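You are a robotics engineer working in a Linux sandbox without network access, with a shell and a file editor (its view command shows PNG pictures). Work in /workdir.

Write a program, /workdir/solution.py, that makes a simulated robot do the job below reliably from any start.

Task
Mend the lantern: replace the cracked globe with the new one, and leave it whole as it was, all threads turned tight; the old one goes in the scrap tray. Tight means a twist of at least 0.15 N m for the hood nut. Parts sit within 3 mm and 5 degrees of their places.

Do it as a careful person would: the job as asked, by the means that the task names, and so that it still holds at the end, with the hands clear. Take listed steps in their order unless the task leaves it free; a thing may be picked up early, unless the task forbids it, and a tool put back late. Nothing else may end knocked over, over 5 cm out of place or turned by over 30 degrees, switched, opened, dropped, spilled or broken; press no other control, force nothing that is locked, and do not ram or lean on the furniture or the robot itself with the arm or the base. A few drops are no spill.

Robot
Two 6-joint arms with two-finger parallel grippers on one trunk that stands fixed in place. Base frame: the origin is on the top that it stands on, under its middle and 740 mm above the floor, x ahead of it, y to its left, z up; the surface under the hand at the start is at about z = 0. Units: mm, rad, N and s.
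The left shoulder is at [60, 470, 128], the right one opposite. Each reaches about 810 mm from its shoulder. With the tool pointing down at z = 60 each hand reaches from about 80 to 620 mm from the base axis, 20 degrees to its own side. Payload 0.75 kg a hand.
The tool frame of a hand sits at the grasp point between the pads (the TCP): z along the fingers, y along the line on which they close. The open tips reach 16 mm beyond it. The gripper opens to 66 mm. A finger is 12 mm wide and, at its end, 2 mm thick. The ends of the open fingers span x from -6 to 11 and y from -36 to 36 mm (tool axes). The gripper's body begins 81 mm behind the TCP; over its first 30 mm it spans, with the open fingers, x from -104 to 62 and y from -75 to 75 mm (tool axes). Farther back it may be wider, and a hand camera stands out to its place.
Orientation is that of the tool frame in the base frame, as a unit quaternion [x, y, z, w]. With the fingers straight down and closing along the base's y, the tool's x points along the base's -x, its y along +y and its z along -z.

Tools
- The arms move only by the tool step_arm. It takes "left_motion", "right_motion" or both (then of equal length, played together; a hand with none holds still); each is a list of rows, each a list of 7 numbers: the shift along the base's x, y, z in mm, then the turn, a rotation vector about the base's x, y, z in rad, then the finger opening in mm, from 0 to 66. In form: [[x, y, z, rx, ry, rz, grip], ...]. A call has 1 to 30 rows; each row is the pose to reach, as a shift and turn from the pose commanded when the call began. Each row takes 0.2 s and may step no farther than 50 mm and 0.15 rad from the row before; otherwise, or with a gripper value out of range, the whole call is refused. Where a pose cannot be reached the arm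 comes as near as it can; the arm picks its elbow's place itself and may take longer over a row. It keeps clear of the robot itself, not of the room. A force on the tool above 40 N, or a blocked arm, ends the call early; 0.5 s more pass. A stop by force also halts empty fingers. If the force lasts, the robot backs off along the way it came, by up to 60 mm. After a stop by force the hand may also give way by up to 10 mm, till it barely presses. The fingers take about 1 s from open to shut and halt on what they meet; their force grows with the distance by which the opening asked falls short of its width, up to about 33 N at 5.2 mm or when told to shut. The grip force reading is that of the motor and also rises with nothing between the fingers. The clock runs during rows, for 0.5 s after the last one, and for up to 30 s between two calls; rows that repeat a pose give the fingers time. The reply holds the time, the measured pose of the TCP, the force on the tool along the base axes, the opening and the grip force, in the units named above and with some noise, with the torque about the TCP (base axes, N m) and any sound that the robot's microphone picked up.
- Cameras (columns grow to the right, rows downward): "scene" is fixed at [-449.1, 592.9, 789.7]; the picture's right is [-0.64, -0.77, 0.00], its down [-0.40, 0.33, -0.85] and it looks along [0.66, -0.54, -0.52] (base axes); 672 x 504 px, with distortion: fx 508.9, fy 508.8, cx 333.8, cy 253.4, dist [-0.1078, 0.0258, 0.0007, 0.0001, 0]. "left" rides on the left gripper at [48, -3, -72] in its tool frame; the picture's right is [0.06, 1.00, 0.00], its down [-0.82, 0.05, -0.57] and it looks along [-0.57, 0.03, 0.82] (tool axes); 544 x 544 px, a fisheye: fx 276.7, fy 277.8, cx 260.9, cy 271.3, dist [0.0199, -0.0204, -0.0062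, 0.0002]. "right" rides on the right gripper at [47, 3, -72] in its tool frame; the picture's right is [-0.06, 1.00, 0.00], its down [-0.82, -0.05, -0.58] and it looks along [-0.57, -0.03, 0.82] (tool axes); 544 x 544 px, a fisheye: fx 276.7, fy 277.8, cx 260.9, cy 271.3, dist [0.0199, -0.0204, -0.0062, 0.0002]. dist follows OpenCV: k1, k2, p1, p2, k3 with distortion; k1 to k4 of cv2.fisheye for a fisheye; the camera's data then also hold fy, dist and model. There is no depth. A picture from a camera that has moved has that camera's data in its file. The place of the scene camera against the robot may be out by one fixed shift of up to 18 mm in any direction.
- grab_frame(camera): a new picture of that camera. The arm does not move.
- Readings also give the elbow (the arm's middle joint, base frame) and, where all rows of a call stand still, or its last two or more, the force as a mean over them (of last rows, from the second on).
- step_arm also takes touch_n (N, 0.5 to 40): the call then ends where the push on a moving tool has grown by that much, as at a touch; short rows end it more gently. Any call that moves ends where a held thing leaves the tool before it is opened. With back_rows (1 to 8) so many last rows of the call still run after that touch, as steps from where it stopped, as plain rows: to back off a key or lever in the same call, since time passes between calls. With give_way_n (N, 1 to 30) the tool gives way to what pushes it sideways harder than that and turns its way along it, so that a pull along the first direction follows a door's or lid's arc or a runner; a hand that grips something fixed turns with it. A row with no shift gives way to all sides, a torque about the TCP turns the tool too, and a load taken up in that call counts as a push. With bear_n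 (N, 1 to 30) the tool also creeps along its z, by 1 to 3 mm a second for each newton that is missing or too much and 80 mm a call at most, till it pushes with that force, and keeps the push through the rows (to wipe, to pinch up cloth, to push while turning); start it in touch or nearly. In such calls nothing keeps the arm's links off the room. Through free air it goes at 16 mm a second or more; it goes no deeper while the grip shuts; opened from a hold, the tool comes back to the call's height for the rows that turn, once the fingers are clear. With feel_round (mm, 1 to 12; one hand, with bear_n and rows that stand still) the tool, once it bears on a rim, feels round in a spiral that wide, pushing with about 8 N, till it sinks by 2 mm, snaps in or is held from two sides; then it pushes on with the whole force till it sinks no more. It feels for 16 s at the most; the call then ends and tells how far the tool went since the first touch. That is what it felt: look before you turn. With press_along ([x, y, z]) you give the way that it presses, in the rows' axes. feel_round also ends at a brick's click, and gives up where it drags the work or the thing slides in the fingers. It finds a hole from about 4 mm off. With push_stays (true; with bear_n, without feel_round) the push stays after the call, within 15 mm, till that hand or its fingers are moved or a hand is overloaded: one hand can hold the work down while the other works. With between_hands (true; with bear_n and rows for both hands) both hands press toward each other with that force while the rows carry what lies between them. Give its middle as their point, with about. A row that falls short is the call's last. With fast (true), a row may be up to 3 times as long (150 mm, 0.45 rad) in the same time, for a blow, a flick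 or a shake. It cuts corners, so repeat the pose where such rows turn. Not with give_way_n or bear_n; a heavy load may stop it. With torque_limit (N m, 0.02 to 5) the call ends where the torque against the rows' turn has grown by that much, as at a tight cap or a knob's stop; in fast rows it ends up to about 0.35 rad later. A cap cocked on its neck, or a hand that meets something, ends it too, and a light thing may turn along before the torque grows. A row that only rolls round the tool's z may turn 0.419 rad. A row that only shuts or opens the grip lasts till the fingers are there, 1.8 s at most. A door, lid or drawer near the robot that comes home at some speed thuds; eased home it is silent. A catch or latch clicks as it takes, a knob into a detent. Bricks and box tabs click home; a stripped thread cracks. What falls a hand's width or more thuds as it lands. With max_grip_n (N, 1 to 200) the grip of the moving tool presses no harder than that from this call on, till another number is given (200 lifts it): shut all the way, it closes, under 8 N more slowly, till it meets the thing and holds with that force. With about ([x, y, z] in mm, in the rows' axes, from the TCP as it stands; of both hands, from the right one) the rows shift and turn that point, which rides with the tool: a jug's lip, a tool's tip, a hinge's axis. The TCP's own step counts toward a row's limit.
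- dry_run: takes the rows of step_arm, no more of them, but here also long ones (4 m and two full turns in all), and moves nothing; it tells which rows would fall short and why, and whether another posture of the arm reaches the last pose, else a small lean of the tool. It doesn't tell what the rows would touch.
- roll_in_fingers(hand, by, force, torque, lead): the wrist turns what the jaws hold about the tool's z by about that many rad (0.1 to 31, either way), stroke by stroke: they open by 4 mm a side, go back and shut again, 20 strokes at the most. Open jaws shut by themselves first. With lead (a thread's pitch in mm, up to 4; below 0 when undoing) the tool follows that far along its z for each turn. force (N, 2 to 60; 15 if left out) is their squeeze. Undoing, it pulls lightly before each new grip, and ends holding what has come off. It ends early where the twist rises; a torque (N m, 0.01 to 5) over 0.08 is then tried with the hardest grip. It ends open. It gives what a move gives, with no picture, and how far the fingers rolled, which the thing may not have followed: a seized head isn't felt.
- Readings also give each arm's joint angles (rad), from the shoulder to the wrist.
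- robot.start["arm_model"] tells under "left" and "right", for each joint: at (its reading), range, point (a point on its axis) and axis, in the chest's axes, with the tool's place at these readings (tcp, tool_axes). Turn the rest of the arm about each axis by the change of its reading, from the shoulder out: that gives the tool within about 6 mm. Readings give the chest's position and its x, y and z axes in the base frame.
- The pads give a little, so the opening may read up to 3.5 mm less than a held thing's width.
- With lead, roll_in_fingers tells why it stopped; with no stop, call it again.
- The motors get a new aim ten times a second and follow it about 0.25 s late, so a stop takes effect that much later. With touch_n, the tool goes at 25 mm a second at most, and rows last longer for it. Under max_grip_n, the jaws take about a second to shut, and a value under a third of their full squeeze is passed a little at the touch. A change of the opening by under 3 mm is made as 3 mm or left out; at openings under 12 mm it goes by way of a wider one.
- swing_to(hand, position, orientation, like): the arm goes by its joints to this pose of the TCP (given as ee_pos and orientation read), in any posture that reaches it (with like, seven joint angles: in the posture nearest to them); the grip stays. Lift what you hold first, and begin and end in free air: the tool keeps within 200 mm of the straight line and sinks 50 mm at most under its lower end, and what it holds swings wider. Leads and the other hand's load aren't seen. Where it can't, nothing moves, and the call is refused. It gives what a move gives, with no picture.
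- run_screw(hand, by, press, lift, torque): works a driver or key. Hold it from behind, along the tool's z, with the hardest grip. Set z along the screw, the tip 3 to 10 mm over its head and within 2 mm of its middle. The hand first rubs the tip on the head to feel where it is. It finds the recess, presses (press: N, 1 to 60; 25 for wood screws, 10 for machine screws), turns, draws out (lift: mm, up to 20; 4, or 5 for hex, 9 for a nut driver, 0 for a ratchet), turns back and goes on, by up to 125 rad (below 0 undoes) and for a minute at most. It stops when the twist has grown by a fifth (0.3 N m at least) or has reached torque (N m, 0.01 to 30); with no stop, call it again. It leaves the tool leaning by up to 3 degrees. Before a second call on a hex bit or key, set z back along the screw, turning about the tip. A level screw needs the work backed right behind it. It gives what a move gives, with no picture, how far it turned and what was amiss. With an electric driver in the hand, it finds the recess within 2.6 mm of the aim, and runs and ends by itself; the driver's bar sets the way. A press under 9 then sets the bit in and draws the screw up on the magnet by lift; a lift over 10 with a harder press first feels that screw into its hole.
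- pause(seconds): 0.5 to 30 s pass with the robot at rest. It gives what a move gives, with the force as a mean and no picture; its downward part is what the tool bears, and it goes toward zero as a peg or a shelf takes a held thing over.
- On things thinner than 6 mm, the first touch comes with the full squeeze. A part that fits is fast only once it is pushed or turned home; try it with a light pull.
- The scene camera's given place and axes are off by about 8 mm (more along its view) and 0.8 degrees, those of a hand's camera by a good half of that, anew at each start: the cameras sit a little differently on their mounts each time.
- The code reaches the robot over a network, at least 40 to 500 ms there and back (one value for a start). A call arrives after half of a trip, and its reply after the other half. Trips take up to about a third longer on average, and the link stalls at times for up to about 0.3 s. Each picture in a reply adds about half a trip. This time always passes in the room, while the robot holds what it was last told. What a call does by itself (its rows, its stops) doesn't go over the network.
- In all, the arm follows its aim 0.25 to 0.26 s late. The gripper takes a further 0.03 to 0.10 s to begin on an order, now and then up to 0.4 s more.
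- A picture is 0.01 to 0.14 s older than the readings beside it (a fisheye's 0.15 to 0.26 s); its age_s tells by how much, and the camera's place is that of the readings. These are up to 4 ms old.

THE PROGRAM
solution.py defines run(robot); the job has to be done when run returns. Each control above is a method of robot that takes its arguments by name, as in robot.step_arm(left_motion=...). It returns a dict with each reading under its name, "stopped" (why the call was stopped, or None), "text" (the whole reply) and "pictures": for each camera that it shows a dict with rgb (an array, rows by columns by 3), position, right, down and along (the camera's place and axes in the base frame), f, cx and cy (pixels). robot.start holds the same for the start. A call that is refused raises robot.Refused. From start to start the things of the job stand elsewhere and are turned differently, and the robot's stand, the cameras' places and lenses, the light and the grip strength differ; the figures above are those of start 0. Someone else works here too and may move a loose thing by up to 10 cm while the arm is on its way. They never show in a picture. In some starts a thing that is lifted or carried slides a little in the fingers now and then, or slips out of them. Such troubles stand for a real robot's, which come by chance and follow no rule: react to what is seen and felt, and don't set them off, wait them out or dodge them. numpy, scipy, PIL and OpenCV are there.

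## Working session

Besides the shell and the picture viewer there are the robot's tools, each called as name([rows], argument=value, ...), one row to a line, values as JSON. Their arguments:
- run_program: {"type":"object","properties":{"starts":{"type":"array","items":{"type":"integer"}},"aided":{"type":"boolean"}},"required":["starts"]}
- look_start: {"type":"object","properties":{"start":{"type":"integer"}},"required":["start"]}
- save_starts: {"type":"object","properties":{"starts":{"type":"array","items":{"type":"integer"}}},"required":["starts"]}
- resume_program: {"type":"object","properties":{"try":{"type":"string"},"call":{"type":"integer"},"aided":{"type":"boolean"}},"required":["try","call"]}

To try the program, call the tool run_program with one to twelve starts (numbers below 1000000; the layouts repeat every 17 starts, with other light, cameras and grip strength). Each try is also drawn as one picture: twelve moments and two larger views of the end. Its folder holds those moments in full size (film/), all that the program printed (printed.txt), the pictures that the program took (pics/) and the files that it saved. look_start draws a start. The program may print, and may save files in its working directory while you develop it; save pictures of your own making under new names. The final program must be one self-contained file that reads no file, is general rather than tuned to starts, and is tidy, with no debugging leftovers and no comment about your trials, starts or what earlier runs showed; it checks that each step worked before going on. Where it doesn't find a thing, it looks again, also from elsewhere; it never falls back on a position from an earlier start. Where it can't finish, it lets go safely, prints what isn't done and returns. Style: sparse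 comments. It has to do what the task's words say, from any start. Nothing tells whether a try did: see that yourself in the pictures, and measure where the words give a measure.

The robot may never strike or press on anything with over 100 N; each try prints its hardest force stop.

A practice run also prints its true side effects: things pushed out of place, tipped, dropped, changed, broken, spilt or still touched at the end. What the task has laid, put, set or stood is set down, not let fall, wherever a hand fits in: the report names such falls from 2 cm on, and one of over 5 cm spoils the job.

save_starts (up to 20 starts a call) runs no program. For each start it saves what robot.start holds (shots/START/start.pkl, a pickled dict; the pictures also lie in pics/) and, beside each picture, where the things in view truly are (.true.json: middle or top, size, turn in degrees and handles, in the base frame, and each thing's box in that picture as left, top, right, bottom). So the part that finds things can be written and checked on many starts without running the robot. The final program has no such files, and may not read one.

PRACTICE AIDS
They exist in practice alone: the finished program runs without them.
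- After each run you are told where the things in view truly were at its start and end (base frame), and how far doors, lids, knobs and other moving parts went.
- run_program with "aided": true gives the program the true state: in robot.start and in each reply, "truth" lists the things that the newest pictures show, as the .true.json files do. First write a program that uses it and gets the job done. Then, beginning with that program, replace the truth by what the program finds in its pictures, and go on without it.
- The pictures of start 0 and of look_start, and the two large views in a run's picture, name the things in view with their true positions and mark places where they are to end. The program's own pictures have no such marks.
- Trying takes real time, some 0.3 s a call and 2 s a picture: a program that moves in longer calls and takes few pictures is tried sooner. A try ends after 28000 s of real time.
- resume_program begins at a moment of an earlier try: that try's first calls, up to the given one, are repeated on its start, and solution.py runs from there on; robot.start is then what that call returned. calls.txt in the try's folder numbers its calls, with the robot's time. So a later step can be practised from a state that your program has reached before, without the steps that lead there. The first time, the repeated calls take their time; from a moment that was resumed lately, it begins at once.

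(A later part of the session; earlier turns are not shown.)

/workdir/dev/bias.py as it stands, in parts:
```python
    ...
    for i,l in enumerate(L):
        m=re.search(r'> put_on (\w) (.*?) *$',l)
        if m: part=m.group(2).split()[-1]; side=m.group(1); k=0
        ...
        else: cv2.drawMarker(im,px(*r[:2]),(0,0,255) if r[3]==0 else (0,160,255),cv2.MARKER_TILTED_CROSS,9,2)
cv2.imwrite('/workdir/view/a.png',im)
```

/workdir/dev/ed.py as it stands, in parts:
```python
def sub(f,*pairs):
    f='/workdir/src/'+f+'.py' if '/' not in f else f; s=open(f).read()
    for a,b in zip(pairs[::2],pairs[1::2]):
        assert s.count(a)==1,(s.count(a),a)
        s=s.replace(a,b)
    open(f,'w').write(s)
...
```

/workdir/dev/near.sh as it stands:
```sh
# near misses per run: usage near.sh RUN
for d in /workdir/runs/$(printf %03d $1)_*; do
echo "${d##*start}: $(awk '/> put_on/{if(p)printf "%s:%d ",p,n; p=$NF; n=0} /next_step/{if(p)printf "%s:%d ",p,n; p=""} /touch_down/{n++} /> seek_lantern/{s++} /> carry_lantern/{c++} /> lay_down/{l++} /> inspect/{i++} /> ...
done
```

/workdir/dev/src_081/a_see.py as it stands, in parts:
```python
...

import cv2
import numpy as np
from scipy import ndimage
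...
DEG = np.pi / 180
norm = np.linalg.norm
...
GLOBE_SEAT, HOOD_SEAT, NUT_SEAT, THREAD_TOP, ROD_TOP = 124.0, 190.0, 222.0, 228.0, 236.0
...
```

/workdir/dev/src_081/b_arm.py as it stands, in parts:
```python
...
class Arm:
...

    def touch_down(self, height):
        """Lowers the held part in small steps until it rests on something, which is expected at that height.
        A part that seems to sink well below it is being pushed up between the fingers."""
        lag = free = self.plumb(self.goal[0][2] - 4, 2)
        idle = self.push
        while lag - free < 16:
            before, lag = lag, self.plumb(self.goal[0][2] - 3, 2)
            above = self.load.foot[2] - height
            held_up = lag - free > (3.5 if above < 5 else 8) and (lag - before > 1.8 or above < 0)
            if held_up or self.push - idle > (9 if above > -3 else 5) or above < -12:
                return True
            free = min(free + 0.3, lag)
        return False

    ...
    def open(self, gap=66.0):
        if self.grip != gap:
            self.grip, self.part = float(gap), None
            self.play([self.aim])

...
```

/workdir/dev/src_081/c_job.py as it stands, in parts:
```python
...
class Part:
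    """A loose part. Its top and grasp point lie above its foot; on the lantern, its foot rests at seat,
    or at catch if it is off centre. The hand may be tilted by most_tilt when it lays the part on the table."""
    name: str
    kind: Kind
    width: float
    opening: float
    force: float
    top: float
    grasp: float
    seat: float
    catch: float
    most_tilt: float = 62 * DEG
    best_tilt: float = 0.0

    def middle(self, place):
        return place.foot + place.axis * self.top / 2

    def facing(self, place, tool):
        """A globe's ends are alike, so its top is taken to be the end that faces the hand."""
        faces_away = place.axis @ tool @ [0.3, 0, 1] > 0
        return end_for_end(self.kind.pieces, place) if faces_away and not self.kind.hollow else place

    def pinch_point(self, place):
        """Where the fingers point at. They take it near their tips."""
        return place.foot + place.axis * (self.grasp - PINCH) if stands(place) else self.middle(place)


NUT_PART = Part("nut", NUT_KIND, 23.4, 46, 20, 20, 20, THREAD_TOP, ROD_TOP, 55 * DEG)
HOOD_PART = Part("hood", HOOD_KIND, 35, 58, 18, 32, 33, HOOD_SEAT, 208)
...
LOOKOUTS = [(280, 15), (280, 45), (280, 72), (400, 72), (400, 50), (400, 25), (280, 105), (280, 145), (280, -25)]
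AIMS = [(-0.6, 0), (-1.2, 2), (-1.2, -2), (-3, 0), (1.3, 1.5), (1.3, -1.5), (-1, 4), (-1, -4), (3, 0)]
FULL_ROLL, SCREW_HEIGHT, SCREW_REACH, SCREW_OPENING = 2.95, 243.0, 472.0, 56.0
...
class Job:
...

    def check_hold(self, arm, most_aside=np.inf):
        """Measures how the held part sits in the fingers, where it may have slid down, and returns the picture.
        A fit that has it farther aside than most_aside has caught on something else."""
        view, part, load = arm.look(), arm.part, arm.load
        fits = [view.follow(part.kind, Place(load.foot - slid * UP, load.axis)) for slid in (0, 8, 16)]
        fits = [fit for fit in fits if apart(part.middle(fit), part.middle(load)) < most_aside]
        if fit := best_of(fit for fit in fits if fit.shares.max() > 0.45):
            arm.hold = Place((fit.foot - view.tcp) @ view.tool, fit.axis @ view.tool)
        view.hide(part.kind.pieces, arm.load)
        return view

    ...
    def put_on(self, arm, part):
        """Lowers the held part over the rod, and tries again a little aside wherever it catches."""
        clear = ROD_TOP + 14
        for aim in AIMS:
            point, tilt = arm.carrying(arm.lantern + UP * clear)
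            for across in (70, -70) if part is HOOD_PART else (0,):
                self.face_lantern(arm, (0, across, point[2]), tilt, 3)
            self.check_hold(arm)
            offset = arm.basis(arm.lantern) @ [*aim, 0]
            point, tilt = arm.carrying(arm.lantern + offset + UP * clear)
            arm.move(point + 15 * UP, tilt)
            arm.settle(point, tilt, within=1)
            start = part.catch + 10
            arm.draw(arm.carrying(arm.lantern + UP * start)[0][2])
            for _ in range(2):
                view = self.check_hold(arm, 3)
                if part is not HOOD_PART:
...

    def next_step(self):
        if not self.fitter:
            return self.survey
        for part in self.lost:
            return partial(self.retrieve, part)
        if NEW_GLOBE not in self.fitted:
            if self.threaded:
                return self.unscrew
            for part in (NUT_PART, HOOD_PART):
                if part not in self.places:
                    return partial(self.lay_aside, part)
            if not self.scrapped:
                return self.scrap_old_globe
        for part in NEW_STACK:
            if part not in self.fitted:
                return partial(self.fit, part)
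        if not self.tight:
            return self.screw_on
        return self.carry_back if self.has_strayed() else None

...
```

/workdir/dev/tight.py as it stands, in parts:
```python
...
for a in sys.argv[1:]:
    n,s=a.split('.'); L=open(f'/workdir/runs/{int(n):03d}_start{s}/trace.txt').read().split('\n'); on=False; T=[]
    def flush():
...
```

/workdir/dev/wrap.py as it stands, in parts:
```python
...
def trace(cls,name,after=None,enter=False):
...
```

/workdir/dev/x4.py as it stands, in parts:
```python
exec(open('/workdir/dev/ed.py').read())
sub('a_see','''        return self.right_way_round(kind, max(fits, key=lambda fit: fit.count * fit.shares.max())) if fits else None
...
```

```bash
cd /workdir && cat > dev/aims.py <<'E'
import re,glob,numpy as np
import matplotlib; matplotlib.use('Agg')
import matplotlib.pyplot as plt
rows=[]
for d in sorted(glob.glob('runs/0[5-9][0-9]_start*')):
    n=int(d[5:8])
    if n not in (52,72,74,79,80,81): continue
    try: L=open(d+'/trace.txt').read().split('\n')
    except Exception: continue
    part=None;k=0
    for i,l in enumerate(L):
        if '> put_on' in l:
            part='nut' if 'nut' in l else 'hood' if 'hood' in l else 'globe'; k=0; side='left' if 'left' in l or ' l ' in l else 'right'
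        if 'next_step' in l: part=None
        if part and 'touch_down' in l:
            m=re.search(r'foot \[([^\]]*)\] lantern \[([^\]]*)\]',l)
            if not m: continue
            foot=np.array(m[1].split(),float); lan=np.array(m[2].split(),float)
            pre=[x for x in L[:i] if 'check_hold' in x][-1]
            m2=re.search(r'Fit\(\[([^\]]*)\]',pre)
            if not m2: continue
            p=np.array(m2[1].split(),float)
            sh=np.array([60,-470. if side=='right' else 470.]); o=(lan-sh)/np.linalg.norm(lan-sh); a=np.array([-o[1],o[0]])
            ok=foot[2]<{'nut':232,'hood':199,'globe':128.2}[part]
            k+=1
            rows.append((part,k,ok,(p[:2]-lan)@o,(p[:2]-lan)@a,(foot[:2]-lan)@o,(foot[:2]-lan)@a,d))
fig,ax=plt.subplots(2,3,figsize=(13,8))
for j,part in enumerate(('nut','hood','globe')):
    for r in rows:
        if r[0]==part:
            for t in (0,1):
                ax[t,j].plot(r[3+2*t],r[4+2*t],'o' if r[1]==1 else 'x',color='g' if r[2] else 'r',ms=5)
    for t in (0,1):
        ax[t,j].set_title(part+(' before' if t==0 else ' at touch')); ax[t,j].set_xlim(-5,5); ax[t,j].set_ylim(-5,5); ax[t,j].grid()
plt.tight_layout(); plt.savefig('view/a.png',dpi=80)
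E
python3 dev/aims.py; grep -m3 '> put_on' runs/081_start166/trace.txt
```

```text
 438.8  > put_on R new globe 
 515.6  > put_on R hood 
 590.7  > put_on R nut Traceback (most recent call last):
  File "/workdir/dev/aims.py", line 2, in <module>
    import matplotlib; matplotlib.use('Agg')
    ^^^^^^^^^^^^^^^^^
ModuleNotFoundError: No module named 'matplotlib'
```

```bash
cd /workdir && python3 - <<'E'
s=open('dev/aims.py').read()
s=s.replace("import matplotlib; matplotlib.use('Agg')\nimport matplotlib.pyplot as plt\n","import cv2\n")
s=s.replace("side='left' if 'left' in l or ' l ' in l else 'right'","side='left' if 'put_on L' in l else 'right'")
s=s[:s.index('fig,ax')]+'''
im=np.full((800,1200,3),255,np.uint8)
for j,part in enumerate(('nut','hood','globe')):
    for t in (0,1):
        cx,cy=200+400*j,200+400*t
        for g in range(-4,5):
            c=(120,)*3 if g==0 else (225,)*3
            cv2.line(im,(cx+40*g,cy-180),(cx+40*g,cy+180),c); cv2.line(im,(cx-180,cy+40*g),(cx+180,cy+40*g),c)
        cv2.putText(im,part+(' before' if t==0 else ' touch'),(cx-180,cy-183),0,0.5,(0,0,0))
        for r in rows:
            if r[0]==part:
                x,y=np.clip(r[3+2*t],-4.6,4.6),np.clip(r[4+2*t],-4.6,4.6)
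                cv2.circle(im,(int(cx+40*x),int(cy-40*y)),4,(0,160,0) if r[2] else (0,0,255),-1 if r[1]==1 else 1)
cv2.imwrite('view/a.png',im)
'''
open('dev/aims.py','w').write(s)
E
python3 dev/aims.py
```

```text
(no output)
```

View /workdir/view/a.png

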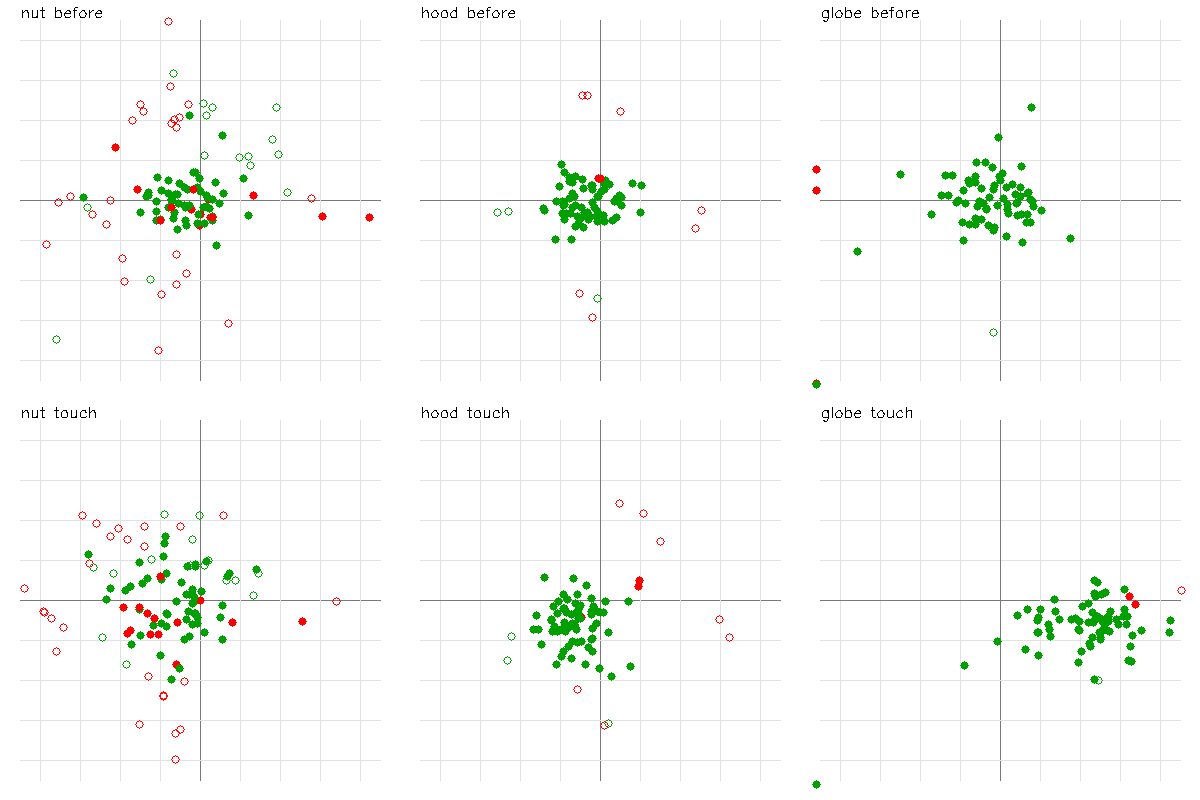

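```bash
cd /workdir && cat > /tmp/e.py <<'E'
exec(open('/workdir/dev/ed.py').read())
sub('c_job',
'''    or at catch if it is off centre. The hand may be tilted by most_tilt when it lays the part on the table."""''',
'''    or at catch if it is off centre. It is aimed farther out than the rod by beyond, as it drifts on its way down.
    The hand may be tilted by most_tilt when it lays the part on the table."""''',
'''    most_tilt: float = 62 * DEG
''','''    beyond: float = -0.6
    most_tilt: float = 62 * DEG
''',
'THREAD_TOP, ROD_TOP, 55 * DEG)','THREAD_TOP, ROD_TOP, beyond=0.2, most_tilt=55 * DEG)',
'AIMS = [(-0.6, 0), (-1.2, 2), (-1.2, -2), (-3, 0), (1.3, 1.5), (1.3, -1.5), (-1, 4), (-1, -4), (3, 0)]',
'AIMS = [(0, 0), (1.3, 1.5), (-0.8, -2), (-2.4, 0), (-1, 2), (1.8, -1.5), (-0.4, 4), (-0.4, -4), (3.5, 0)]',
'        for aim in AIMS:','        for out, aside in AIMS:',
'@ [*aim, 0]','@ [out + part.beyond, aside, 0]')
E
python3 /tmp/e.py && bash dev/build.sh && diff dev/src_081/c_job.py src/c_job.py; sed -n 330,590p src/a_see.py
```

```text
8c8,9
<     or at catch if it is off centre. The hand may be tilted by most_tilt when it lays the part on the table."""
---
>     or at catch if it is off centre. It is aimed farther out than the rod by beyond, as it drifts on its way down.
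>     The hand may be tilted by most_tilt when it lays the part on the table."""
17a19
>     beyond: float = -0.6
34c36
< NUT_PART = Part("nut", NUT_KIND, 23.4, 46, 20, 20, 20, THREAD_TOP, ROD_TOP, 55 * DEG)
---
> NUT_PART = Part("nut", NUT_KIND, 23.4, 46, 20, 20, 20, THREAD_TOP, ROD_TOP, beyond=0.2, most_tilt=55 * DEG)
46c48
< AIMS = [(-0.6, 0), (-1.2, 2), (-1.2, -2), (-3, 0), (1.3, 1.5), (1.3, -1.5), (-1, 4), (-1, -4), (3, 0)]
---
> AIMS = [(0, 0), (1.3, 1.5), (-0.8, -2), (-2.4, 0), (-1, 2), (1.8, -1.5), (-0.4, 4), (-0.4, -4), (3.5, 0)]
379c381
<         for aim in AIMS:
---
>         for out, aside in AIMS:
384c386
<             offset = arm.basis(arm.lantern) @ [*aim, 0]
---
>             offset = arm.basis(arm.lantern) @ [out + part.beyond, aside, 0]
    x = max((np.array([a, b, c, 0, 0, 0]) for a in across for b in across for c in range(-20, 21, 5)), key=contrast)
    for reach in (10, 6, 4, 2, 2):
        pixels, normals = with_normals(x)
        edges, found = map(np.array, zip(*(find_edges(v.image, pixels, normals, reach, dark) for v in views)))

        def residual(x):
            return ((project(x, points) - edges) * normals).sum(-1)[found]

        for _ in range(4):
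            x = robust_step(residual, x, [6, 6, 8, 0.3, 0.3, 0.3], max(0.15, reach / 10) * len(views) ** 0.25)
    return mount(x)


class View:
    """A hand camera's picture, with the table's colour as the white balance."""

    def __init__(self, arm, picture):
        self.arm, self.lens, self.gap = arm, arm.lens, arm.gap
        self.reading = arm.reading
        image = picture["rgb"].astype(np.float32)
        r, g, b = image[::4, ::4].reshape(-1, 3).T
        table = (g > 1.08 * r) & (g > 1.03 * b) & (g < 1.5 * b) & (g > 70)
        if table.mean() > 0.04:
            arm.gains = TABLE_COLOUR / np.median([r[table], g[table], b[table]], axis=1)
        self.image = image * arm.gains
        self.update()

    def update(self):
        self.tcp, self.tool = self.arm.corrected(*self.reading)
        axes, eye = self.arm.mount
        self.axes, self.eye = self.tool @ axes, self.tcp + self.tool @ eye
        self.clear = np.zeros(self.image.shape[:2], np.uint8)
        cv2.circle(self.clear, tuple(self.lens.middle.astype(int).tolist()), 288, 1, -1)
        for side in (-1, 1):
            corners = finger_corners(self.gap, side)
            corners = np.vstack([corners, corners[-1] + [(0, 0, -50), (30, 70 * side, -50)],
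                                 corners[0] + [(5, 70 * side, -25), (8, 12 * side, -5)], corners[0]])
            edge = np.vstack([np.linspace(a, b, 8) for a, b in zip(corners, corners[1:])])
            cv2.fillPoly(self.clear, [self.lens.pixels((edge - eye) @ axes).round().astype(np.int32)], 0)
        self.clear = cv2.erode(self.clear, np.ones((7, 7), np.uint8), borderValue=0)

    def pixels(self, points):
        return self.lens.pixels((points - self.eye) @ self.axes)

    def shows(self, pixels):
        return ndimage.map_coordinates(self.clear, np.moveaxis(pixels, -1, 0)[::-1], order=0) > 0

    def hide(self, pieces, place):
        """Leaves out of the picture what a held part covers."""
        frame = frame_of(place)
        for one in pieces:
            spots, normals = outline(one.profile, (self.eye - place.foot) @ frame)
            edge = self.pixels((spots + 1.5 * normals) @ frame.T + place.foot)
            cv2.fillPoly(self.clear, [edge.round().astype(np.int32)], 0)

    def visible_outline(self, one, pieces, place):
        frame = frame_of(place)
        eye = (self.eye - place.foot) @ frame
        spots, normals = outline(one.profile, eye)
        keep = np.ones(len(spots), bool)
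        for other in pieces:
            see_through = other.colour is RIM or one.colour is RIM and other.colour in (None, glassy)
            if other is not one and not see_through:
                keep &= ~blocked(spots, eye, other.profile, other.colour is one.colour)
        if one.colour is blue:
            keep &= spots[:, 2] > 11
        spots, normals = spots @ frame.T + place.foot, normals @ frame.T
        keep &= self.shows(self.pixels(spots))
        return spots[keep], normals[keep]

    def fit(self, pieces, guess, spread, reaches=(16, 8, 4, 2)):
        """Fits a part's outline. spread is how far it may lie from the guess: sideways, up, in degrees of tilt."""
        start = frame_of(guess)

        def place(x, loose=False):
            return Place(guess.foot + start @ (x[:3] + loose * np.r_[x[5:], 0]), start @ unit(np.r_[x[3:5] * DEG, 1]))

        def misses(x):
            result = []
            for (profile, _, loose), planes, ranges, _ in sightings:
                foot, axis = place(x, loose)
                along = planes @ axis
                reach_out = (np.sqrt(1 - along ** 2)[:, None] * profile[:, 0] + along[:, None] * profile[:, 1]).max(1)
                result.append((reach_out + planes @ (foot - self.eye)) / ranges * self.lens.focal[0])
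            return result

        x = np.zeros(7)
        for reach in reaches:
            sightings = []
            for one in pieces:
                if one.colour is None:
                    continue
                spots, normals = self.visible_outline(one, pieces, place(x, one.loose))
                sought, planes = len(spots), normals
                if sought:
                    pixels = self.pixels(spots)
                    across = unit(self.pixels(spots + 0.1 * normals) - pixels)
                    if one.colour is RIM:
                        across *= np.clip(160 / norm(spots - self.eye, axis=1), 1, 3)[:, None]
                    edges, found = find_edges(self.image, pixels, across, reach, one.colour)
                    found &= self.shows(edges) & (one.colour is not RIM or reach <= 6)
                    rays, spots = self.lens.rays(edges[found]) @ self.axes.T, spots[found]
                    planes = unit(normals[found] - rays * (rays * normals[found]).sum(1)[:, None])
                sightings.append((one, planes, norm(spots - self.eye, axis=1), sought))
            for k in range(4):
                x = robust_step(lambda x: np.concatenate(misses(x)), x, np.array([*spread, 1])[[0, 0, 1, 2, 2, 3, 3]],
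                                max(0.5, reach / 6), k == 0)
        good = np.array([(abs(m) < 1.2).sum() for m in misses(x)])
        return Fit(*place(x), good / np.maximum([s[3] for s in sightings], 8), good.sum())

    def follow(self, kind, place):
        """The best fit of a thing that is about at that place."""
        return best_of(self.fit(kind.pieces, place, spread, reaches)
                       for spread, reaches in (((3, 3, 3), (10, 6, 4, 2)), ((8, 8, 8), (30, 20, 10, 6, 4, 2))))

    def plan(self, values, height, grid):
        """The picture's values laid out on a level plane, and where the plane is in view."""
        pixels = self.pixels(grid + UP * height)
        seen = self.shows(pixels)
        return cv2.remap(values.astype(np.float32), pixels.astype(np.float32), None, cv2.INTER_LINEAR) * seen, seen

    def share(self, colour, middle, radius, axis=UP):
        """How much of what shows of a circle has that colour."""
        angle = np.linspace(0, 2 * np.pi, 60)
        circle = radius * np.column_stack([np.cos(angle), np.sin(angle), 0 * angle]) @ frame_of(Place(middle, axis)).T
        values, seen = self.plan(colour(self.image), 0, middle + circle[None])
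        return values.sum() / max(seen.sum(), 1)

    def feet(self, lantern):
        """Where the hooded lantern's three feet point, as a complex number with three times that angle."""
        angle = np.arange(0, 360, 2) * DEG
        ring = 62 * np.column_stack([np.cos(angle), np.sin(angle), 0 * angle]) + 6 * UP
        hidden = np.any([blocked(ring, self.eye - lantern.foot, one.profile) for one in HOODED_LANTERN], 0)
        return (self.plan(dark(self.image), 0, lantern.foot + ring[None])[0] * ~hidden * np.exp(3j * angle)).sum()

    def rims(self):
        light = cv2.GaussianBlur(self.image.min(2), (0, 0), 0.8)
        return ramp(light - cv2.morphologyEx(light, cv2.MORPH_OPEN, np.ones((9, 9), np.uint8)), 4, 16)

    def spot(self, bands, near, within, cell=3.0, shape=np.hypot):
        """A thing's likely places and their scores, best first. Each band (values, height, from, to) should be full."""
        steps = np.arange(-within - 90, within + 90, cell)
        grid = np.stack(np.meshgrid(near[0] + steps, near[1] + steps, [0.0], indexing="ij"), -1)[:, :, 0]
        score = (apart(grid, near) < within).astype(np.float32)
        for values, height, inner, outer in bands:
            line = np.arange(-np.ceil(1.6 * outer / cell), np.ceil(1.6 * outer / cell) + 1) * cell
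            radius = shape(*np.meshgrid(line, line, indexing="ij"))
            band = ((radius >= inner) & (radius <= outer)).astype(np.float32)
            full, seen = (cv2.filter2D(np.float32(m), -1, band / band.sum()) for m in self.plan(values, height, grid))
            score *= full / np.maximum(seen, 0.55)
        found = []
        while len(found) < 3 and score.max() > 0.15:
            best = grid[np.unravel_index(score.argmax(), score.shape)]
            found.append((score.max(), best))
            score[apart(grid, best) < 15] = 0
        return found

    def find(self, kind, near, within):
        """The best fit of a thing that stands upright within reach of near, or None."""
        guesses = [near * FLAT] + [p for _, p in self.spot(kind.bands(self), near, within, kind.cell)]
        spread, reaches = kind.leeway
        best = best_of(self.fit(kind.pieces, Place(guess, UP), leeway, reaches)
                       for guess in guesses for leeway in (spread, (spread[0], 2, 0.05)))
        middle = (best.foot + best.axis * kind.pieces[-1].profile[0, 1]) * FLAT
        ray = unit((middle - self.eye) * FLAT)
        starts = [Place(best.foot, best.axis)] + [Place(middle + step * ray, UP) for step in (-10, 0, 10)]
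        fits = [self.fit(kind.pieces, start, spread, (6, 5, 3, 2)) for start in starts]
        return best_of(f for f in fits if convinces(f, kind) and abs(f.foot[2]) < 25 and f.axis[2] > 0.98)

    def grounded(self, kind, place, axis):
        """The place with that axis, moved along the line of sight until the part rests on the table."""
        to_middle, ray = axis * extent(kind.pieces)[1] / 2, middle_of(kind.pieces, place) - self.eye
        ray *= (rest_height(kind.pieces, axis) + to_middle[2] - self.eye[2]) / ray[2]
        return Place(self.eye + ray - to_middle, axis)

    def find_fallen(self, kind, near, within, tray=None):
        """The place of a part that stands, lies or is upside down, on the bare table or in the tray; or None."""
        radius, height = extent(kind.pieces)
        spots = [spot for bands in {kind.bands, kind.lying} - {None}
                 for _, spot in self.spot(bands(self), near, within, kind.cell)
                 if self.share(green, spot + UP * height / 2, 1.3 * radius + 12) > 0.35
                 or tray is not None and apart(spot, tray) < 70]
        fits = []
        for spot, axis in product(spots, [UP, -UP] + HEADINGS * bool(kind.lying)):
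            foot = spot - axis * FLAT * height / 2 + UP * rest_height(kind.pieces, axis)
            spread = (radius / 2, radius / 2, 2 if axis[2] else 10)
            fit = self.fit(kind.pieces, Place(foot, axis), spread, kind.leeway[1])
            fit = self.fit(kind.pieces, self.grounded(kind, fit, axis if axis[2] else unit(fit.axis * FLAT)),
                           (3, 3, 1 if axis[2] else 6), (6, 4, 2))
            if convinces(fit, kind) and abs(fit.foot[2] - rest_height(kind.pieces, fit.axis)) < 15:
                fits.append(fit)
        best = max(fits, key=lambda fit: fit.count * (1.25 if abs(fit.axis[2]) > 0.9 else 1), default=None)
        return best and self.right_way_round(kind, best)

    def right_way_round(self, kind, fit):
        """Tells a part's ends apart. A foot is hollow, and a lying nut's dome mirrors the table."""
        if abs(fit.axis[2]) > 0.7:
            place = self.grounded(kind, fit, UP)
            wrong = kind.hollow and self.share(shaded, end_for_end(kind.pieces, place).foot, kind.hollow) > 0.35
        else:
            away = fit.axis @ (middle_of(kind.pieces, fit) - self.eye)
            place = self.grounded(kind, fit, unit(fit.axis * FLAT) * np.copysign(1, away))
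            wrong = kind is NUT_KIND and self.share(golden, place.foot + 2 * place.axis, 6, place.axis) < 0.33
        return end_for_end(kind.pieces, place) if wrong else place

    def find_tray(self, near, within):
        """The score and the middle of the likeliest tray."""
        bands = [(1 - green(self.image), 22, 50, 60), (green(self.image), 14, 64, 78), (grey(self.image), 10, 0, 48)]
        found = []
        for c, s in zip(np.cos(np.arange(0, 180, 12) * DEG), np.sin(np.arange(0, 180, 12) * DEG)):
            found += self.spot(bands, near, within, 4,
                               lambda x, y: np.maximum(abs(c * x + s * y) - 10, abs(c * y - s * x)))
        return max(found, key=lambda f: f[0], default=(0, near))


def convinces(fit, kind):
    return (fit.shares >= kind.needs).all(1).any()


def hood_bands(height):
    return lambda view: [(red(view.image), height + 10, 0, 36), (not_red(view.image), height + 5, 52, 66)]


def canister_bands(view):
    return [(deep_blue(view.image), 55, 30, 46), (1 - deep_blue(view.image), 50, 70, 85)]


def nut_bands(view):
    return [(brass(view.image), 15, 0, 9), (1 - brass(view.image), 12, 20, 28)]


def clear_bands(view):
    return [(view.rims(), 70, 26, 30), (1 - view.rims(), 70, 34, 42), (1 - dark(view.image), 70, 0, 24)]


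def lying_bands(colour):
    return lambda view: [(colour(view.image), 29, 0, 26), (1 - colour(view.image), 29, 56, 66)]


def sooty_bands(view):
    soot = sooty(view.image) * (1 - brass(view.image)) * not_red(view.image)
    return [(soot, 60, 18, 28), (not_sooty(view.image), 45, 50, 65)]


# How a thing is found: its pieces, bands and cell for spot, spread and reaches for fit, least share of each outline,
# its bands when it lies, and a radius within which its underside is dark.
Kind = namedtuple("Kind", "pieces bands cell leeway needs lying hollow", defaults=(None, 0))
HEADINGS = [np.array([np.cos(angle), np.sin(angle), 0]) for angle in np.arange(0, 360, 30) * DEG]
WIDE = ((30, 10, 3), (25, 15, 8, 4, 2))
HOODED_KIND = Kind(HOODED_LANTERN, hood_bands(HOOD_SEAT), 3, WIDE, [(0, 0.6, 0)])
BARE_KIND = Kind(BARE_LANTERN, canister_bands, 3, WIDE, [(0.4, 0.4, 0), (0, 0.4, 0.55)])
SOOTY_KIND = Kind(SOOTY_LANTERN, canister_bands, 3, WIDE, [(0.4, 0, 0, 0.35), (0, 0.5, 0.5, 0.3)])
GLAZED_KIND = Kind(GLAZED_LANTERN, canister_bands, 3, WIDE, [(0.4, 0, 0, 0.5), (0, 0.4, 0.5, 0.5)])
NUT_KIND = Kind(NUT, nut_bands, 2, ((10, 4, 1), (12, 6, 3, 2)), [(0, 0.5)], nut_bands, 1.5)
HOOD_KIND = Kind(HOOD, hood_bands(0), 3, ((15, 8, 2), (20, 10, 5, 2)), [(0.7, 0)], None, 10)
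OLD_KIND = Kind(SOOTY_GLASS, sooty_bands, 2, ((12, 8, 2), (16, 8, 4, 2)), [(0.5,)], lying_bands(sooty))
NEW_KIND = Kind(CLEAR_GLOBE, clear_bands, 2, ((10, 8, 2), (10, 6, 5, 3, 2)), [(0.3, 0.7), (0.6, 0.4), (0.7, 0)],
                lying_bands(glassy))
```

run_program(starts=[172,173,174,175,176,177,178,179,180,181,182,183])

```text
start 172: the program ran to its end; ended at 959 s after 585 calls; force stops 0; side effects: none; picture: runs/082_start172/film.png
truly, at the start (base frame, mm): canister lantern middle [280.0, -172.0, 118.0], turned -122.0 degrees; new globe middle [351.0, -337.0, 35.0], turned -78.0 degrees; lantern hood middle [268.0, -164.0, 206.0], turned -122.0 degrees; hood nut middle [268.0, -164.0, 232.0], turned -122.0 degrees; cracked globe middle [268.0, -164.0, 159.0], turned -122.0 degrees; scrap tray top [279.0, 31.0, 4.0], turned -112.0 degrees; leaflet middle [539.0, -449.0, 133.0], turned -83.0 degrees
truly, at the end (base frame, mm): canister lantern middle [282.0, -175.0, 118.0], turned -117.0 degrees; new globe middle [269.0, -169.0, 159.0], turned -48.0 degrees; lantern hood middle [269.0, -169.0, 206.0], turned -111.0 degrees; hood nut middle [269.0, -169.0, 232.0], turned -68.0 degrees; cracked globe middle [275.0, 21.0, 39.0], turned -103.0 degrees; scrap tray top [279.0, 31.0, 4.0], turned -112.0 degrees; leaflet middle [539.0, -449.0, 133.0], turned -83.0 degrees
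Setback: the hood is no longer where it was.
The lantern is mended.
sim 959 real 1228 calls 585 views 87

start 173: the program ran to its end; ended at 1532 s after 749 calls; force stops 0; side effects: none; picture: runs/082_start173/film.png
truly, at the start (base frame, mm): canister lantern middle [298.0, -46.0, 118.0], turned -130.0 degrees; new globe middle [354.0, -288.0, 35.0], turned -108.0 degrees; lantern hood middle [288.0, -37.0, 206.0], turned -130.0 degrees; hood nut middle [288.0, -37.0, 232.0], turned -130.0 degrees; cracked globe middle [288.0, -37.0, 159.0], turned -130.0 degrees; scrap tray top [229.0, 198.0, 4.0], turned -95.0 degrees
truly, at the end (base frame, mm): canister lantern middle [301.0, -49.0, 118.0], turned -134.0 degrees; new globe middle [291.0, -38.0, 159.0], turned -86.0 degrees; lantern hood middle [291.0, -38.0, 206.0], turned -137.0 degrees; hood nut middle [290.0, -39.0, 232.0], turned 51.0 degrees; cracked globe middle [220.0, 194.0, 39.0], turned -114.0 degrees; scrap tray top [229.0, 198.0, 4.0], turned -95.0 degrees; leaflet middle [579.0, -417.0, 133.0], turned -74.0 degrees; scrap tray middle [229.0, 198.0, 14.0], turned -95.0 degrees
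Setback: the nut slipped out of the right hand.
Setback: the nut slipped out of the right hand.
The lantern is mended.
sim 1531 real 1677 calls 749 views 116

start 174: the program ran to its end; ended at 1040 s after 614 calls; force stops 0; side effects: none; picture: runs/082_start174/film.png
truly, at the start (base frame, mm): canister lantern middle [315.0, 18.0, 118.0], turned -177.0 degrees; new globe middle [328.0, -231.0, 35.0], turned -55.0 degrees; lantern hood middle [314.0, 32.0, 206.0], turned -177.0 degrees; hood nut middle [314.0, 32.0, 232.0], turned -177.0 degrees; cracked globe middle [314.0, 32.0, 159.0], turned -177.0 degrees; scrap tray top [466.0, 257.0, 4.0], turned -77.0 degrees; scrap tray middle [466.0, 257.0, 14.0], turned -77.0 degrees
truly, at the end (base frame, mm): canister lantern middle [315.0, 17.0, 118.0], turned -175.0 degrees; new globe middle [313.0, 31.0, 159.0], turned -4.0 degrees; lantern hood middle [313.0, 32.0, 206.0], turned -165.0 degrees; hood nut middle [313.0, 31.0, 232.0], turned -143.0 degrees; cracked globe middle [461.0, 255.0, 39.0], turned -142.0 degrees; scrap tray top [466.0, 257.0, 4.0], turned -77.0 degrees; scrap tray middle [466.0, 257.0, 14.0], turned -77.0 degrees
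Setback: the hood is no longer where it was.
The lantern is mended.
sim 1040 real 1323 calls 614 views 88

start 175: the program ran to its end; ended at 963 s after 510 calls; force stops 0; side effects: none; picture: runs/082_start175/film.png
truly, at the start (base frame, mm): canister lantern middle [256.0, -134.0, 118.0], turned -68.0 degrees; new globe middle [82.0, -221.0, 35.0], turned -15.0 degrees; lantern hood middle [243.0, -139.0, 206.0], turned -68.0 degrees; hood nut middle [243.0, -139.0, 232.0], turned -68.0 degrees; cracked globe middle [243.0, -139.0, 159.0], turned -68.0 degrees; scrap tray top [287.0, 79.0, 4.0], turned -122.0 degrees; leaflet middle [463.0, -509.0, 133.0], turned -93.0 degrees
truly, at the end (base frame, mm): canister lantern middle [256.0, -133.0, 118.0], turned -60.0 degrees; new globe middle [244.0, -140.0, 159.0], turned -33.0 degrees; lantern hood middle [244.0, -141.0, 206.0], turned -61.0 degrees; hood nut middle [244.0, -140.0, 232.0], turned -71.0 degrees; cracked globe middle [285.0, 79.0, 39.0], turned -58.0 degrees; scrap tray top [287.0, 79.0, 4.0], turned -122.0 degrees; leaflet middle [463.0, -509.0, 133.0], turned -93.0 degrees
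The lantern is mended.
sim 962 real 1222 calls 510 views 71

start 176: the program ran to its end; ended at 863 s after 498 calls; force stops 0; side effects: none; picture: runs/082_start176/film.png
truly, at the start (base frame, mm): canister lantern middle [252.0, -222.0, 118.0], turned -108.0 degrees; new globe middle [469.0, -336.0, 35.0], turned 136.0 degrees; lantern hood middle [238.0, -218.0, 206.0], turned -108.0 degrees; hood nut middle [238.0, -218.0, 232.0], turned -108.0 degrees; cracked globe middle [238.0, -218.0, 159.0], turned -108.0 degrees; scrap tray top [216.0, 54.0, 4.0], turned -13.0 degrees
truly, at the end (base frame, mm): canister lantern middle [254.0, -226.0, 118.0], turned -104.0 degrees; new globe middle [241.0, -222.0, 159.0], turned 169.0 degrees; lantern hood middle [240.0, -222.0, 206.0], turned -111.0 degrees; hood nut middle [240.0, -222.0, 232.0], turned -71.0 degrees; cracked globe middle [212.0, 50.0, 39.0], turned -81.0 degrees; scrap tray top [216.0, 54.0, 4.0], turned -13.0 degrees
Setback: the nut slipped out of the right hand.
The lantern is mended.
sim 863 real 1126 calls 498 views 70

start 177: the program ran to its end; ended at 980 s after 529 calls; force stops 0; side effects: none; picture: runs/082_start177/film.png
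truly, at the start (base frame, mm): canister lantern middle [163.0, -158.0, 118.0], turned -119.0 degrees; new globe middle [203.0, -362.0, 35.0], turned 167.0 degrees; lantern hood middle [151.0, -151.0, 206.0], turned -119.0 degrees; hood nut middle [151.0, -151.0, 232.0], turned -119.0 degrees; cracked globe middle [151.0, -151.0, 159.0], turned -119.0 degrees; scrap tray top [167.0, 92.0, 4.0], turned -56.0 degrees; leaflet middle [419.0, -326.0, 133.0], turned -81.0 degrees
truly, at the end (base frame, mm): canister lantern middle [165.0, -151.0, 118.0], turned -125.0 degrees; new globe middle [153.0, -142.0, 159.0], turned -164.0 degrees; lantern hood middle [153.0, -142.0, 206.0], turned -125.0 degrees; hood nut middle [153.0, -143.0, 232.0], turned -89.0 degrees; cracked globe middle [166.0, 81.0, 39.0], turned -112.0 degrees; scrap tray top [167.0, 92.0, 4.0], turned -56.0 degrees; leaflet middle [419.0, -326.0, 133.0], turned -81.0 degrees
The lantern is mended.
sim 980 real 1293 calls 529 views 83

start 178: the program ran to its end; ended at 773 s after 477 calls; force stops 0; side effects: none; picture: runs/082_start178/film.png
truly, at the start (base frame, mm): canister lantern middle [183.0, -183.0, 118.0], turned -142.0 degrees; new globe middle [154.0, -340.0, 35.0], turned -6.0 degrees; lantern hood middle [174.0, -172.0, 206.0], turned -142.0 degrees; hood nut middle [174.0, -172.0, 232.0], turned -142.0 degrees; cracked globe middle [174.0, -172.0, 159.0], turned -142.0 degrees; scrap tray top [188.0, 28.0, 4.0], turned -85.0 degrees; leaflet middle [523.0, -407.0, 133.0], turned -96.0 degrees
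truly, at the end (base frame, mm): canister lantern middle [185.0, -182.0, 118.0], turned -141.0 degrees; new globe middle [176.0, -172.0, 159.0], turned 30.0 degrees; lantern hood middle [176.0, -172.0, 206.0], turned -138.0 degrees; hood nut middle [176.0, -171.0, 232.0], turned -108.0 degrees; cracked globe middle [184.0, 28.0, 39.0], turned -132.0 degrees; scrap tray top [188.0, 28.0, 4.0], turned -85.0 degrees; leaflet middle [523.0, -407.0, 133.0], turned -96.0 degrees
Setback: the new globe is no longer where it was.
The lantern is mended.
sim 773 real 1042 calls 477 views 73

start 179: the program ran to its end; ended at 952 s after 533 calls; force stops 0; side effects: none; picture: runs/082_start179/film.png
truly, at the start (base frame, mm): canister lantern middle [167.0, -98.0, 118.0], turned -115.0 degrees; new globe middle [314.0, -153.0, 35.0], turned 97.0 degrees; lantern hood middle [154.0, -92.0, 206.0], turned -115.0 degrees; hood nut middle [154.0, -92.0, 232.0], turned -115.0 degrees; cracked globe middle [154.0, -92.0, 159.0], turned -115.0 degrees; scrap tray top [282.0, 87.0, 4.0], turned -90.0 degrees; leaflet middle [519.0, -393.0, 133.0], turned -88.0 degrees
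truly, at the end (base frame, mm): canister lantern middle [168.0, -101.0, 118.0], turned -119.0 degrees; new globe middle [156.0, -95.0, 159.0], turned 116.0 degrees; lantern hood middle [155.0, -95.0, 206.0], turned -107.0 degrees; hood nut middle [156.0, -94.0, 232.0], turned -97.0 degrees; cracked globe middle [277.0, 86.0, 39.0], turned -122.0 degrees; scrap tray top [282.0, 87.0, 4.0], turned -90.0 degrees; leaflet middle [519.0, -393.0, 133.0], turned -88.0 degrees
Setback: the hood is no longer where it was.
The lantern is mended.
sim 952 real 1252 calls 533 views 76

start 180: the program ran to its end; ended at 827 s after 497 calls; force stops 0; side effects: none; picture: runs/082_start180/film.png
truly, at the start (base frame, mm): canister lantern middle [225.0, -18.0, 118.0], turned -40.0 degrees; new globe middle [101.0, -208.0, 35.0], turned 32.0 degrees; lantern hood middle [216.0, -29.0, 206.0], turned -40.0 degrees; hood nut middle [216.0, -29.0, 232.0], turned -40.0 degrees; cracked globe middle [216.0, -29.0, 159.0], turned -40.0 degrees; scrap tray top [296.0, 207.0, 4.0], turned -70.0 degrees; leaflet middle [449.0, -378.0, 133.0], turned -89.0 degrees; scrap tray middle [296.0, 207.0, 14.0], turned -70.0 degrees
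truly, at the end (base frame, mm): canister lantern middle [225.0, -21.0, 118.0], turned -51.0 degrees; new globe middle [214.0, -29.0, 159.0], turned 7.0 degrees; lantern hood middle [214.0, -29.0, 206.0], turned -53.0 degrees; hood nut middle [215.0, -30.0, 232.0], turned -38.0 degrees; cracked globe middle [290.0, 210.0, 39.0], turned -12.0 degrees; scrap tray top [296.0, 207.0, 4.0], turned -70.0 degrees; leaflet middle [449.0, -378.0, 133.0], turned -89.0 degrees; scrap tray middle [296.0, 207.0, 14.0], turned -70.0 degrees
The lantern is mended.
sim 827 real 1132 calls 497 views 73

start 181: the program ran to its end; ended at 778 s after 487 calls; force stops 0; side effects: none; picture: runs/082_start181/film.png
truly, at the start (base frame, mm): canister lantern middle [227.0, -193.0, 118.0], turned -13.0 degrees; new globe middle [393.0, -391.0, 35.0], turned 31.0 degrees; lantern hood middle [224.0, -206.0, 206.0], turned -13.0 degrees; hood nut middle [224.0, -206.0, 232.0], turned -13.0 degrees; cracked globe middle [224.0, -206.0, 159.0], turned -13.0 degrees; scrap tray top [158.0, 69.0, 4.0], turned -14.0 degrees; leaflet middle [519.0, -138.0, 133.0], turned -49.0 degrees
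truly, at the end (base frame, mm): canister lantern middle [245.0, -174.0, 118.0], turned -26.0 degrees; new globe middle [239.0, -187.0, 159.0], turned 61.0 degrees; lantern hood middle [239.0, -186.0, 206.0], turned -27.0 degrees; hood nut middle [239.0, -187.0, 232.0], turned 6.0 degrees; cracked globe middle [159.0, 63.0, 39.0], turned 9.0 degrees; scrap tray top [158.0, 69.0, 4.0], turned -14.0 degrees
The lantern is mended.
sim 778 real 1061 calls 487 views 69

start 182: the program ran to its end; ended at 948 s after 499 calls; force stops 0; side effects: none; picture: runs/082_start182/film.png
truly, at the start (base frame, mm): canister lantern middle [260.0, -66.0, 118.0], turned -137.0 degrees; new globe middle [308.0, -259.0, 35.0], turned -139.0 degrees; lantern hood middle [251.0, -55.0, 206.0], turned -137.0 degrees; hood nut middle [251.0, -55.0, 232.0], turned -137.0 degrees; cracked globe middle [251.0, -55.0, 159.0], turned -137.0 degrees; scrap tray top [255.0, 149.0, 4.0], turned -95.0 degrees; leaflet middle [498.0, -394.0, 133.0], turned -89.0 degrees
truly, at the end (base frame, mm): canister lantern middle [263.0, -66.0, 118.0], turned -136.0 degrees; new globe middle [253.0, -56.0, 159.0], turned -119.0 degrees; lantern hood middle [254.0, -56.0, 206.0], turned -136.0 degrees; hood nut middle [254.0, -56.0, 232.0], turned -108.0 degrees; cracked globe middle [244.0, 148.0, 39.0], turned -121.0 degrees; leaflet middle [498.0, -394.0, 133.0], turned -89.0 degrees
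The lantern is mended.
sim 948 real 1204 calls 499 views 73

start 183: the program ran to its end; ended at 854 s after 500 calls; force stops 0; side effects: none; picture: runs/082_start183/film.png
truly, at the start (base frame, mm): canister lantern middle [185.0, -61.0, 118.0], turned -134.0 degrees; new globe middle [146.0, -309.0, 35.0], turned -135.0 degrees; lantern hood middle [174.0, -51.0, 206.0], turned -134.0 degrees; hood nut middle [174.0, -51.0, 232.0], turned -134.0 degrees; cracked globe middle [174.0, -51.0, 159.0], turned -134.0 degrees; scrap tray top [184.0, 169.0, 4.0], turned -124.0 degrees; leaflet middle [431.0, -435.0, 133.0], turned -101.0 degrees
truly, at the end (base frame, mm): canister lantern middle [191.0, -47.0, 118.0], turned -138.0 degrees; new globe middle [181.0, -37.0, 159.0], turned -133.0 degrees; lantern hood middle [182.0, -37.0, 206.0], turned -129.0 degrees; hood nut middle [181.0, -37.0, 232.0], turned -94.0 degrees; cracked globe middle [187.0, 180.0, 39.0], turned -117.0 degrees; scrap tray top [184.0, 169.0, 4.0], turned -124.0 degrees; leaflet middle [431.0, -435.0, 133.0], turned -101.0 degrees
The lantern is mended.
sim 854 real 1141 calls 500 views 72
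```

```bash
cd /workdir && bash dev/near.sh 82; cat dev/tight.py; python3 dev/tight.py 82.173 82.175 82.172 82.179 2>&1 | cut -c1-220; grep -E "TROUBLE|next_step" runs/082_start173/trace.txt | cut -c1-120
```

```text
172: globe:1 hood:1 nut:2 seek 0 carry 0 laydown 1 inspect 2 grips 17 survey 1 stops 0
173: globe:1 hood:1 nut:1 seek 0 carry 2 laydown 2 inspect 3 grips 17 survey 1 stops 3
174: globe:1 hood:1 nut:1 seek 0 carry 2 laydown 1 inspect 2 grips 18 survey 1 stops 0
175: globe:1 hood:1 nut:1 seek 0 carry 1 laydown 0 inspect 0 grips 18 survey 1 stops 0
176: globe:1 hood:1 nut:1 seek 0 carry 0 laydown 0 inspect 0 grips 17 survey 1 stops 1
177: globe:1 hood:3 nut:1 seek 0 carry 0 laydown 0 inspect 0 grips 17 survey 1 stops 0
178: globe:1 hood:1 nut:1 seek 0 carry 0 laydown 0 inspect 1 grips 17 survey 1 stops 0
179: globe:1 hood:1 nut:1 seek 0 carry 0 laydown 0 inspect 1 grips 18 survey 1 stops 0
180: globe:1 hood:1 nut:1 seek 0 carry 0 laydown 0 inspect 0 grips 18 survey 1 stops 0
181: globe:1 hood:1 nut:1 seek 0 carry 0 laydown 0 inspect 0 grips 17 survey 1 stops 0
182: globe:1 hood:1 nut:1 seek 0 carry 0 laydown 0 inspect 0 grips 17 survey 1 stops 0
183: globe:1 hood:1 nut:1 seek 0 carry 0 laydown 0 inspect 0 grips 17 survey 1 stops 0
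import re,glob,sys,numpy as np
for a in sys.argv[1:]:
    n,s=a.split('.'); L=open(f'/workdir/runs/{int(n):03d}_start{s}/trace.txt').read().split('\n'); on=False; T=[]
    def flush():
        k=next((i for i,t in enumerate(T) if t[0]=='f'),len(T)); print(a,'idle',idle,' '.join((f'[{t[2]:.2f} z{t[3]:.0f}]' if t[0]=='f' else f'{t[1]:.2f}:{t[2]:.2f}'+('*' if t[4]!=T[0][4] else '')) for t in T[max(0,k-2):]),'z',T[-1][3])
    for l in L:
        if '> tighten' in l: on=True; idle=l.split()[-1]; T=[]
        if on and '> free_nut' in l: flush(); on=False
        m=re.search(r'(roll|follow) \w goal .* r(-?[\d.]+) off \[(.*?)\].*gap (\S+) F \[(.*?)\] Tz (\S+)',l)
        if on and m: T.append((m.group(1)[0],float(m.group(2)),float(m.group(6)),float(m.group(3).split()[2]),m.group(4)))
82.173 idle 0.11 0.50:0.16 0.70:0.25 [0.25 z10] 0.76:0.34 0.82:0.42 0.88:0.44 z 10.1
82.175 idle 0.08 1.50:0.11* 1.70:0.12* z 5.5
82.175 idle 0.08 -1.10:0.14 -0.90:0.27 [0.17 z11] -0.84:0.35 -0.78:0.35* z 10.4
82.172 idle 0.11 0.90:0.16 1.10:0.29 [0.16 z9] 1.16:0.19 1.22:0.14* 1.28:0.06* 1.34:0.15* 1.40:0.26* 1.46:0.35* 1.52:0.40* 1.58:0.44* z 6.5
82.179 idle 0.10 0.90:0.13 1.10:0.20 [0.21 z10] 1.16:0.29* 1.22:0.27* 1.28:0.24* 1.34:0.18* 1.40:0.11* 1.46:0.19* 1.52:0.29* 1.58:0.34* z 7.6
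82.179 idle 0.10 -1.30:0.45 [0.33 z10] -1.24:0.44* -1.18:0.39* z 9.2
   0.0 next_step CK 0 survey 
  51.9 next_step CK 14 unscrew 
 300.8 next_step CK 146 lay_aside (nut)
 322.7     !! TROUBLE the nut slipped out of the right hand
 337.4 next_step CK 163 retrieve (nut)
 371.2 next_step CK 178 lay_aside (nut)
 387.0     !! TROUBLE the nut slipped out of the right hand
 399.3 next_step CK 192 retrieve (nut)
 546.8 next_step CK 260 retrieve (nut)
 587.5 next_step CK 278 retrieve (nut)
 645.8 next_step CK 300 retrieve (nut)
 684.4 next_step CK 318 retrieve (nut)
 705.5 next_step CK 325 lay_aside (hood)
 779.9 next_step CK 359 scrap_old_globe 
 878.4 next_step CK 409 fit (new globe)
1000.4 next_step CK 470 fit (hood)
1105.0 next_step CK 525 fit (nut)
1183.6 next_step CK 562 fit (nut)
1277.6 next_step CK 607 screw_on 
1484.3 next_step CK 727 carry_back 
1515.7 next_step CK 742 None 
```

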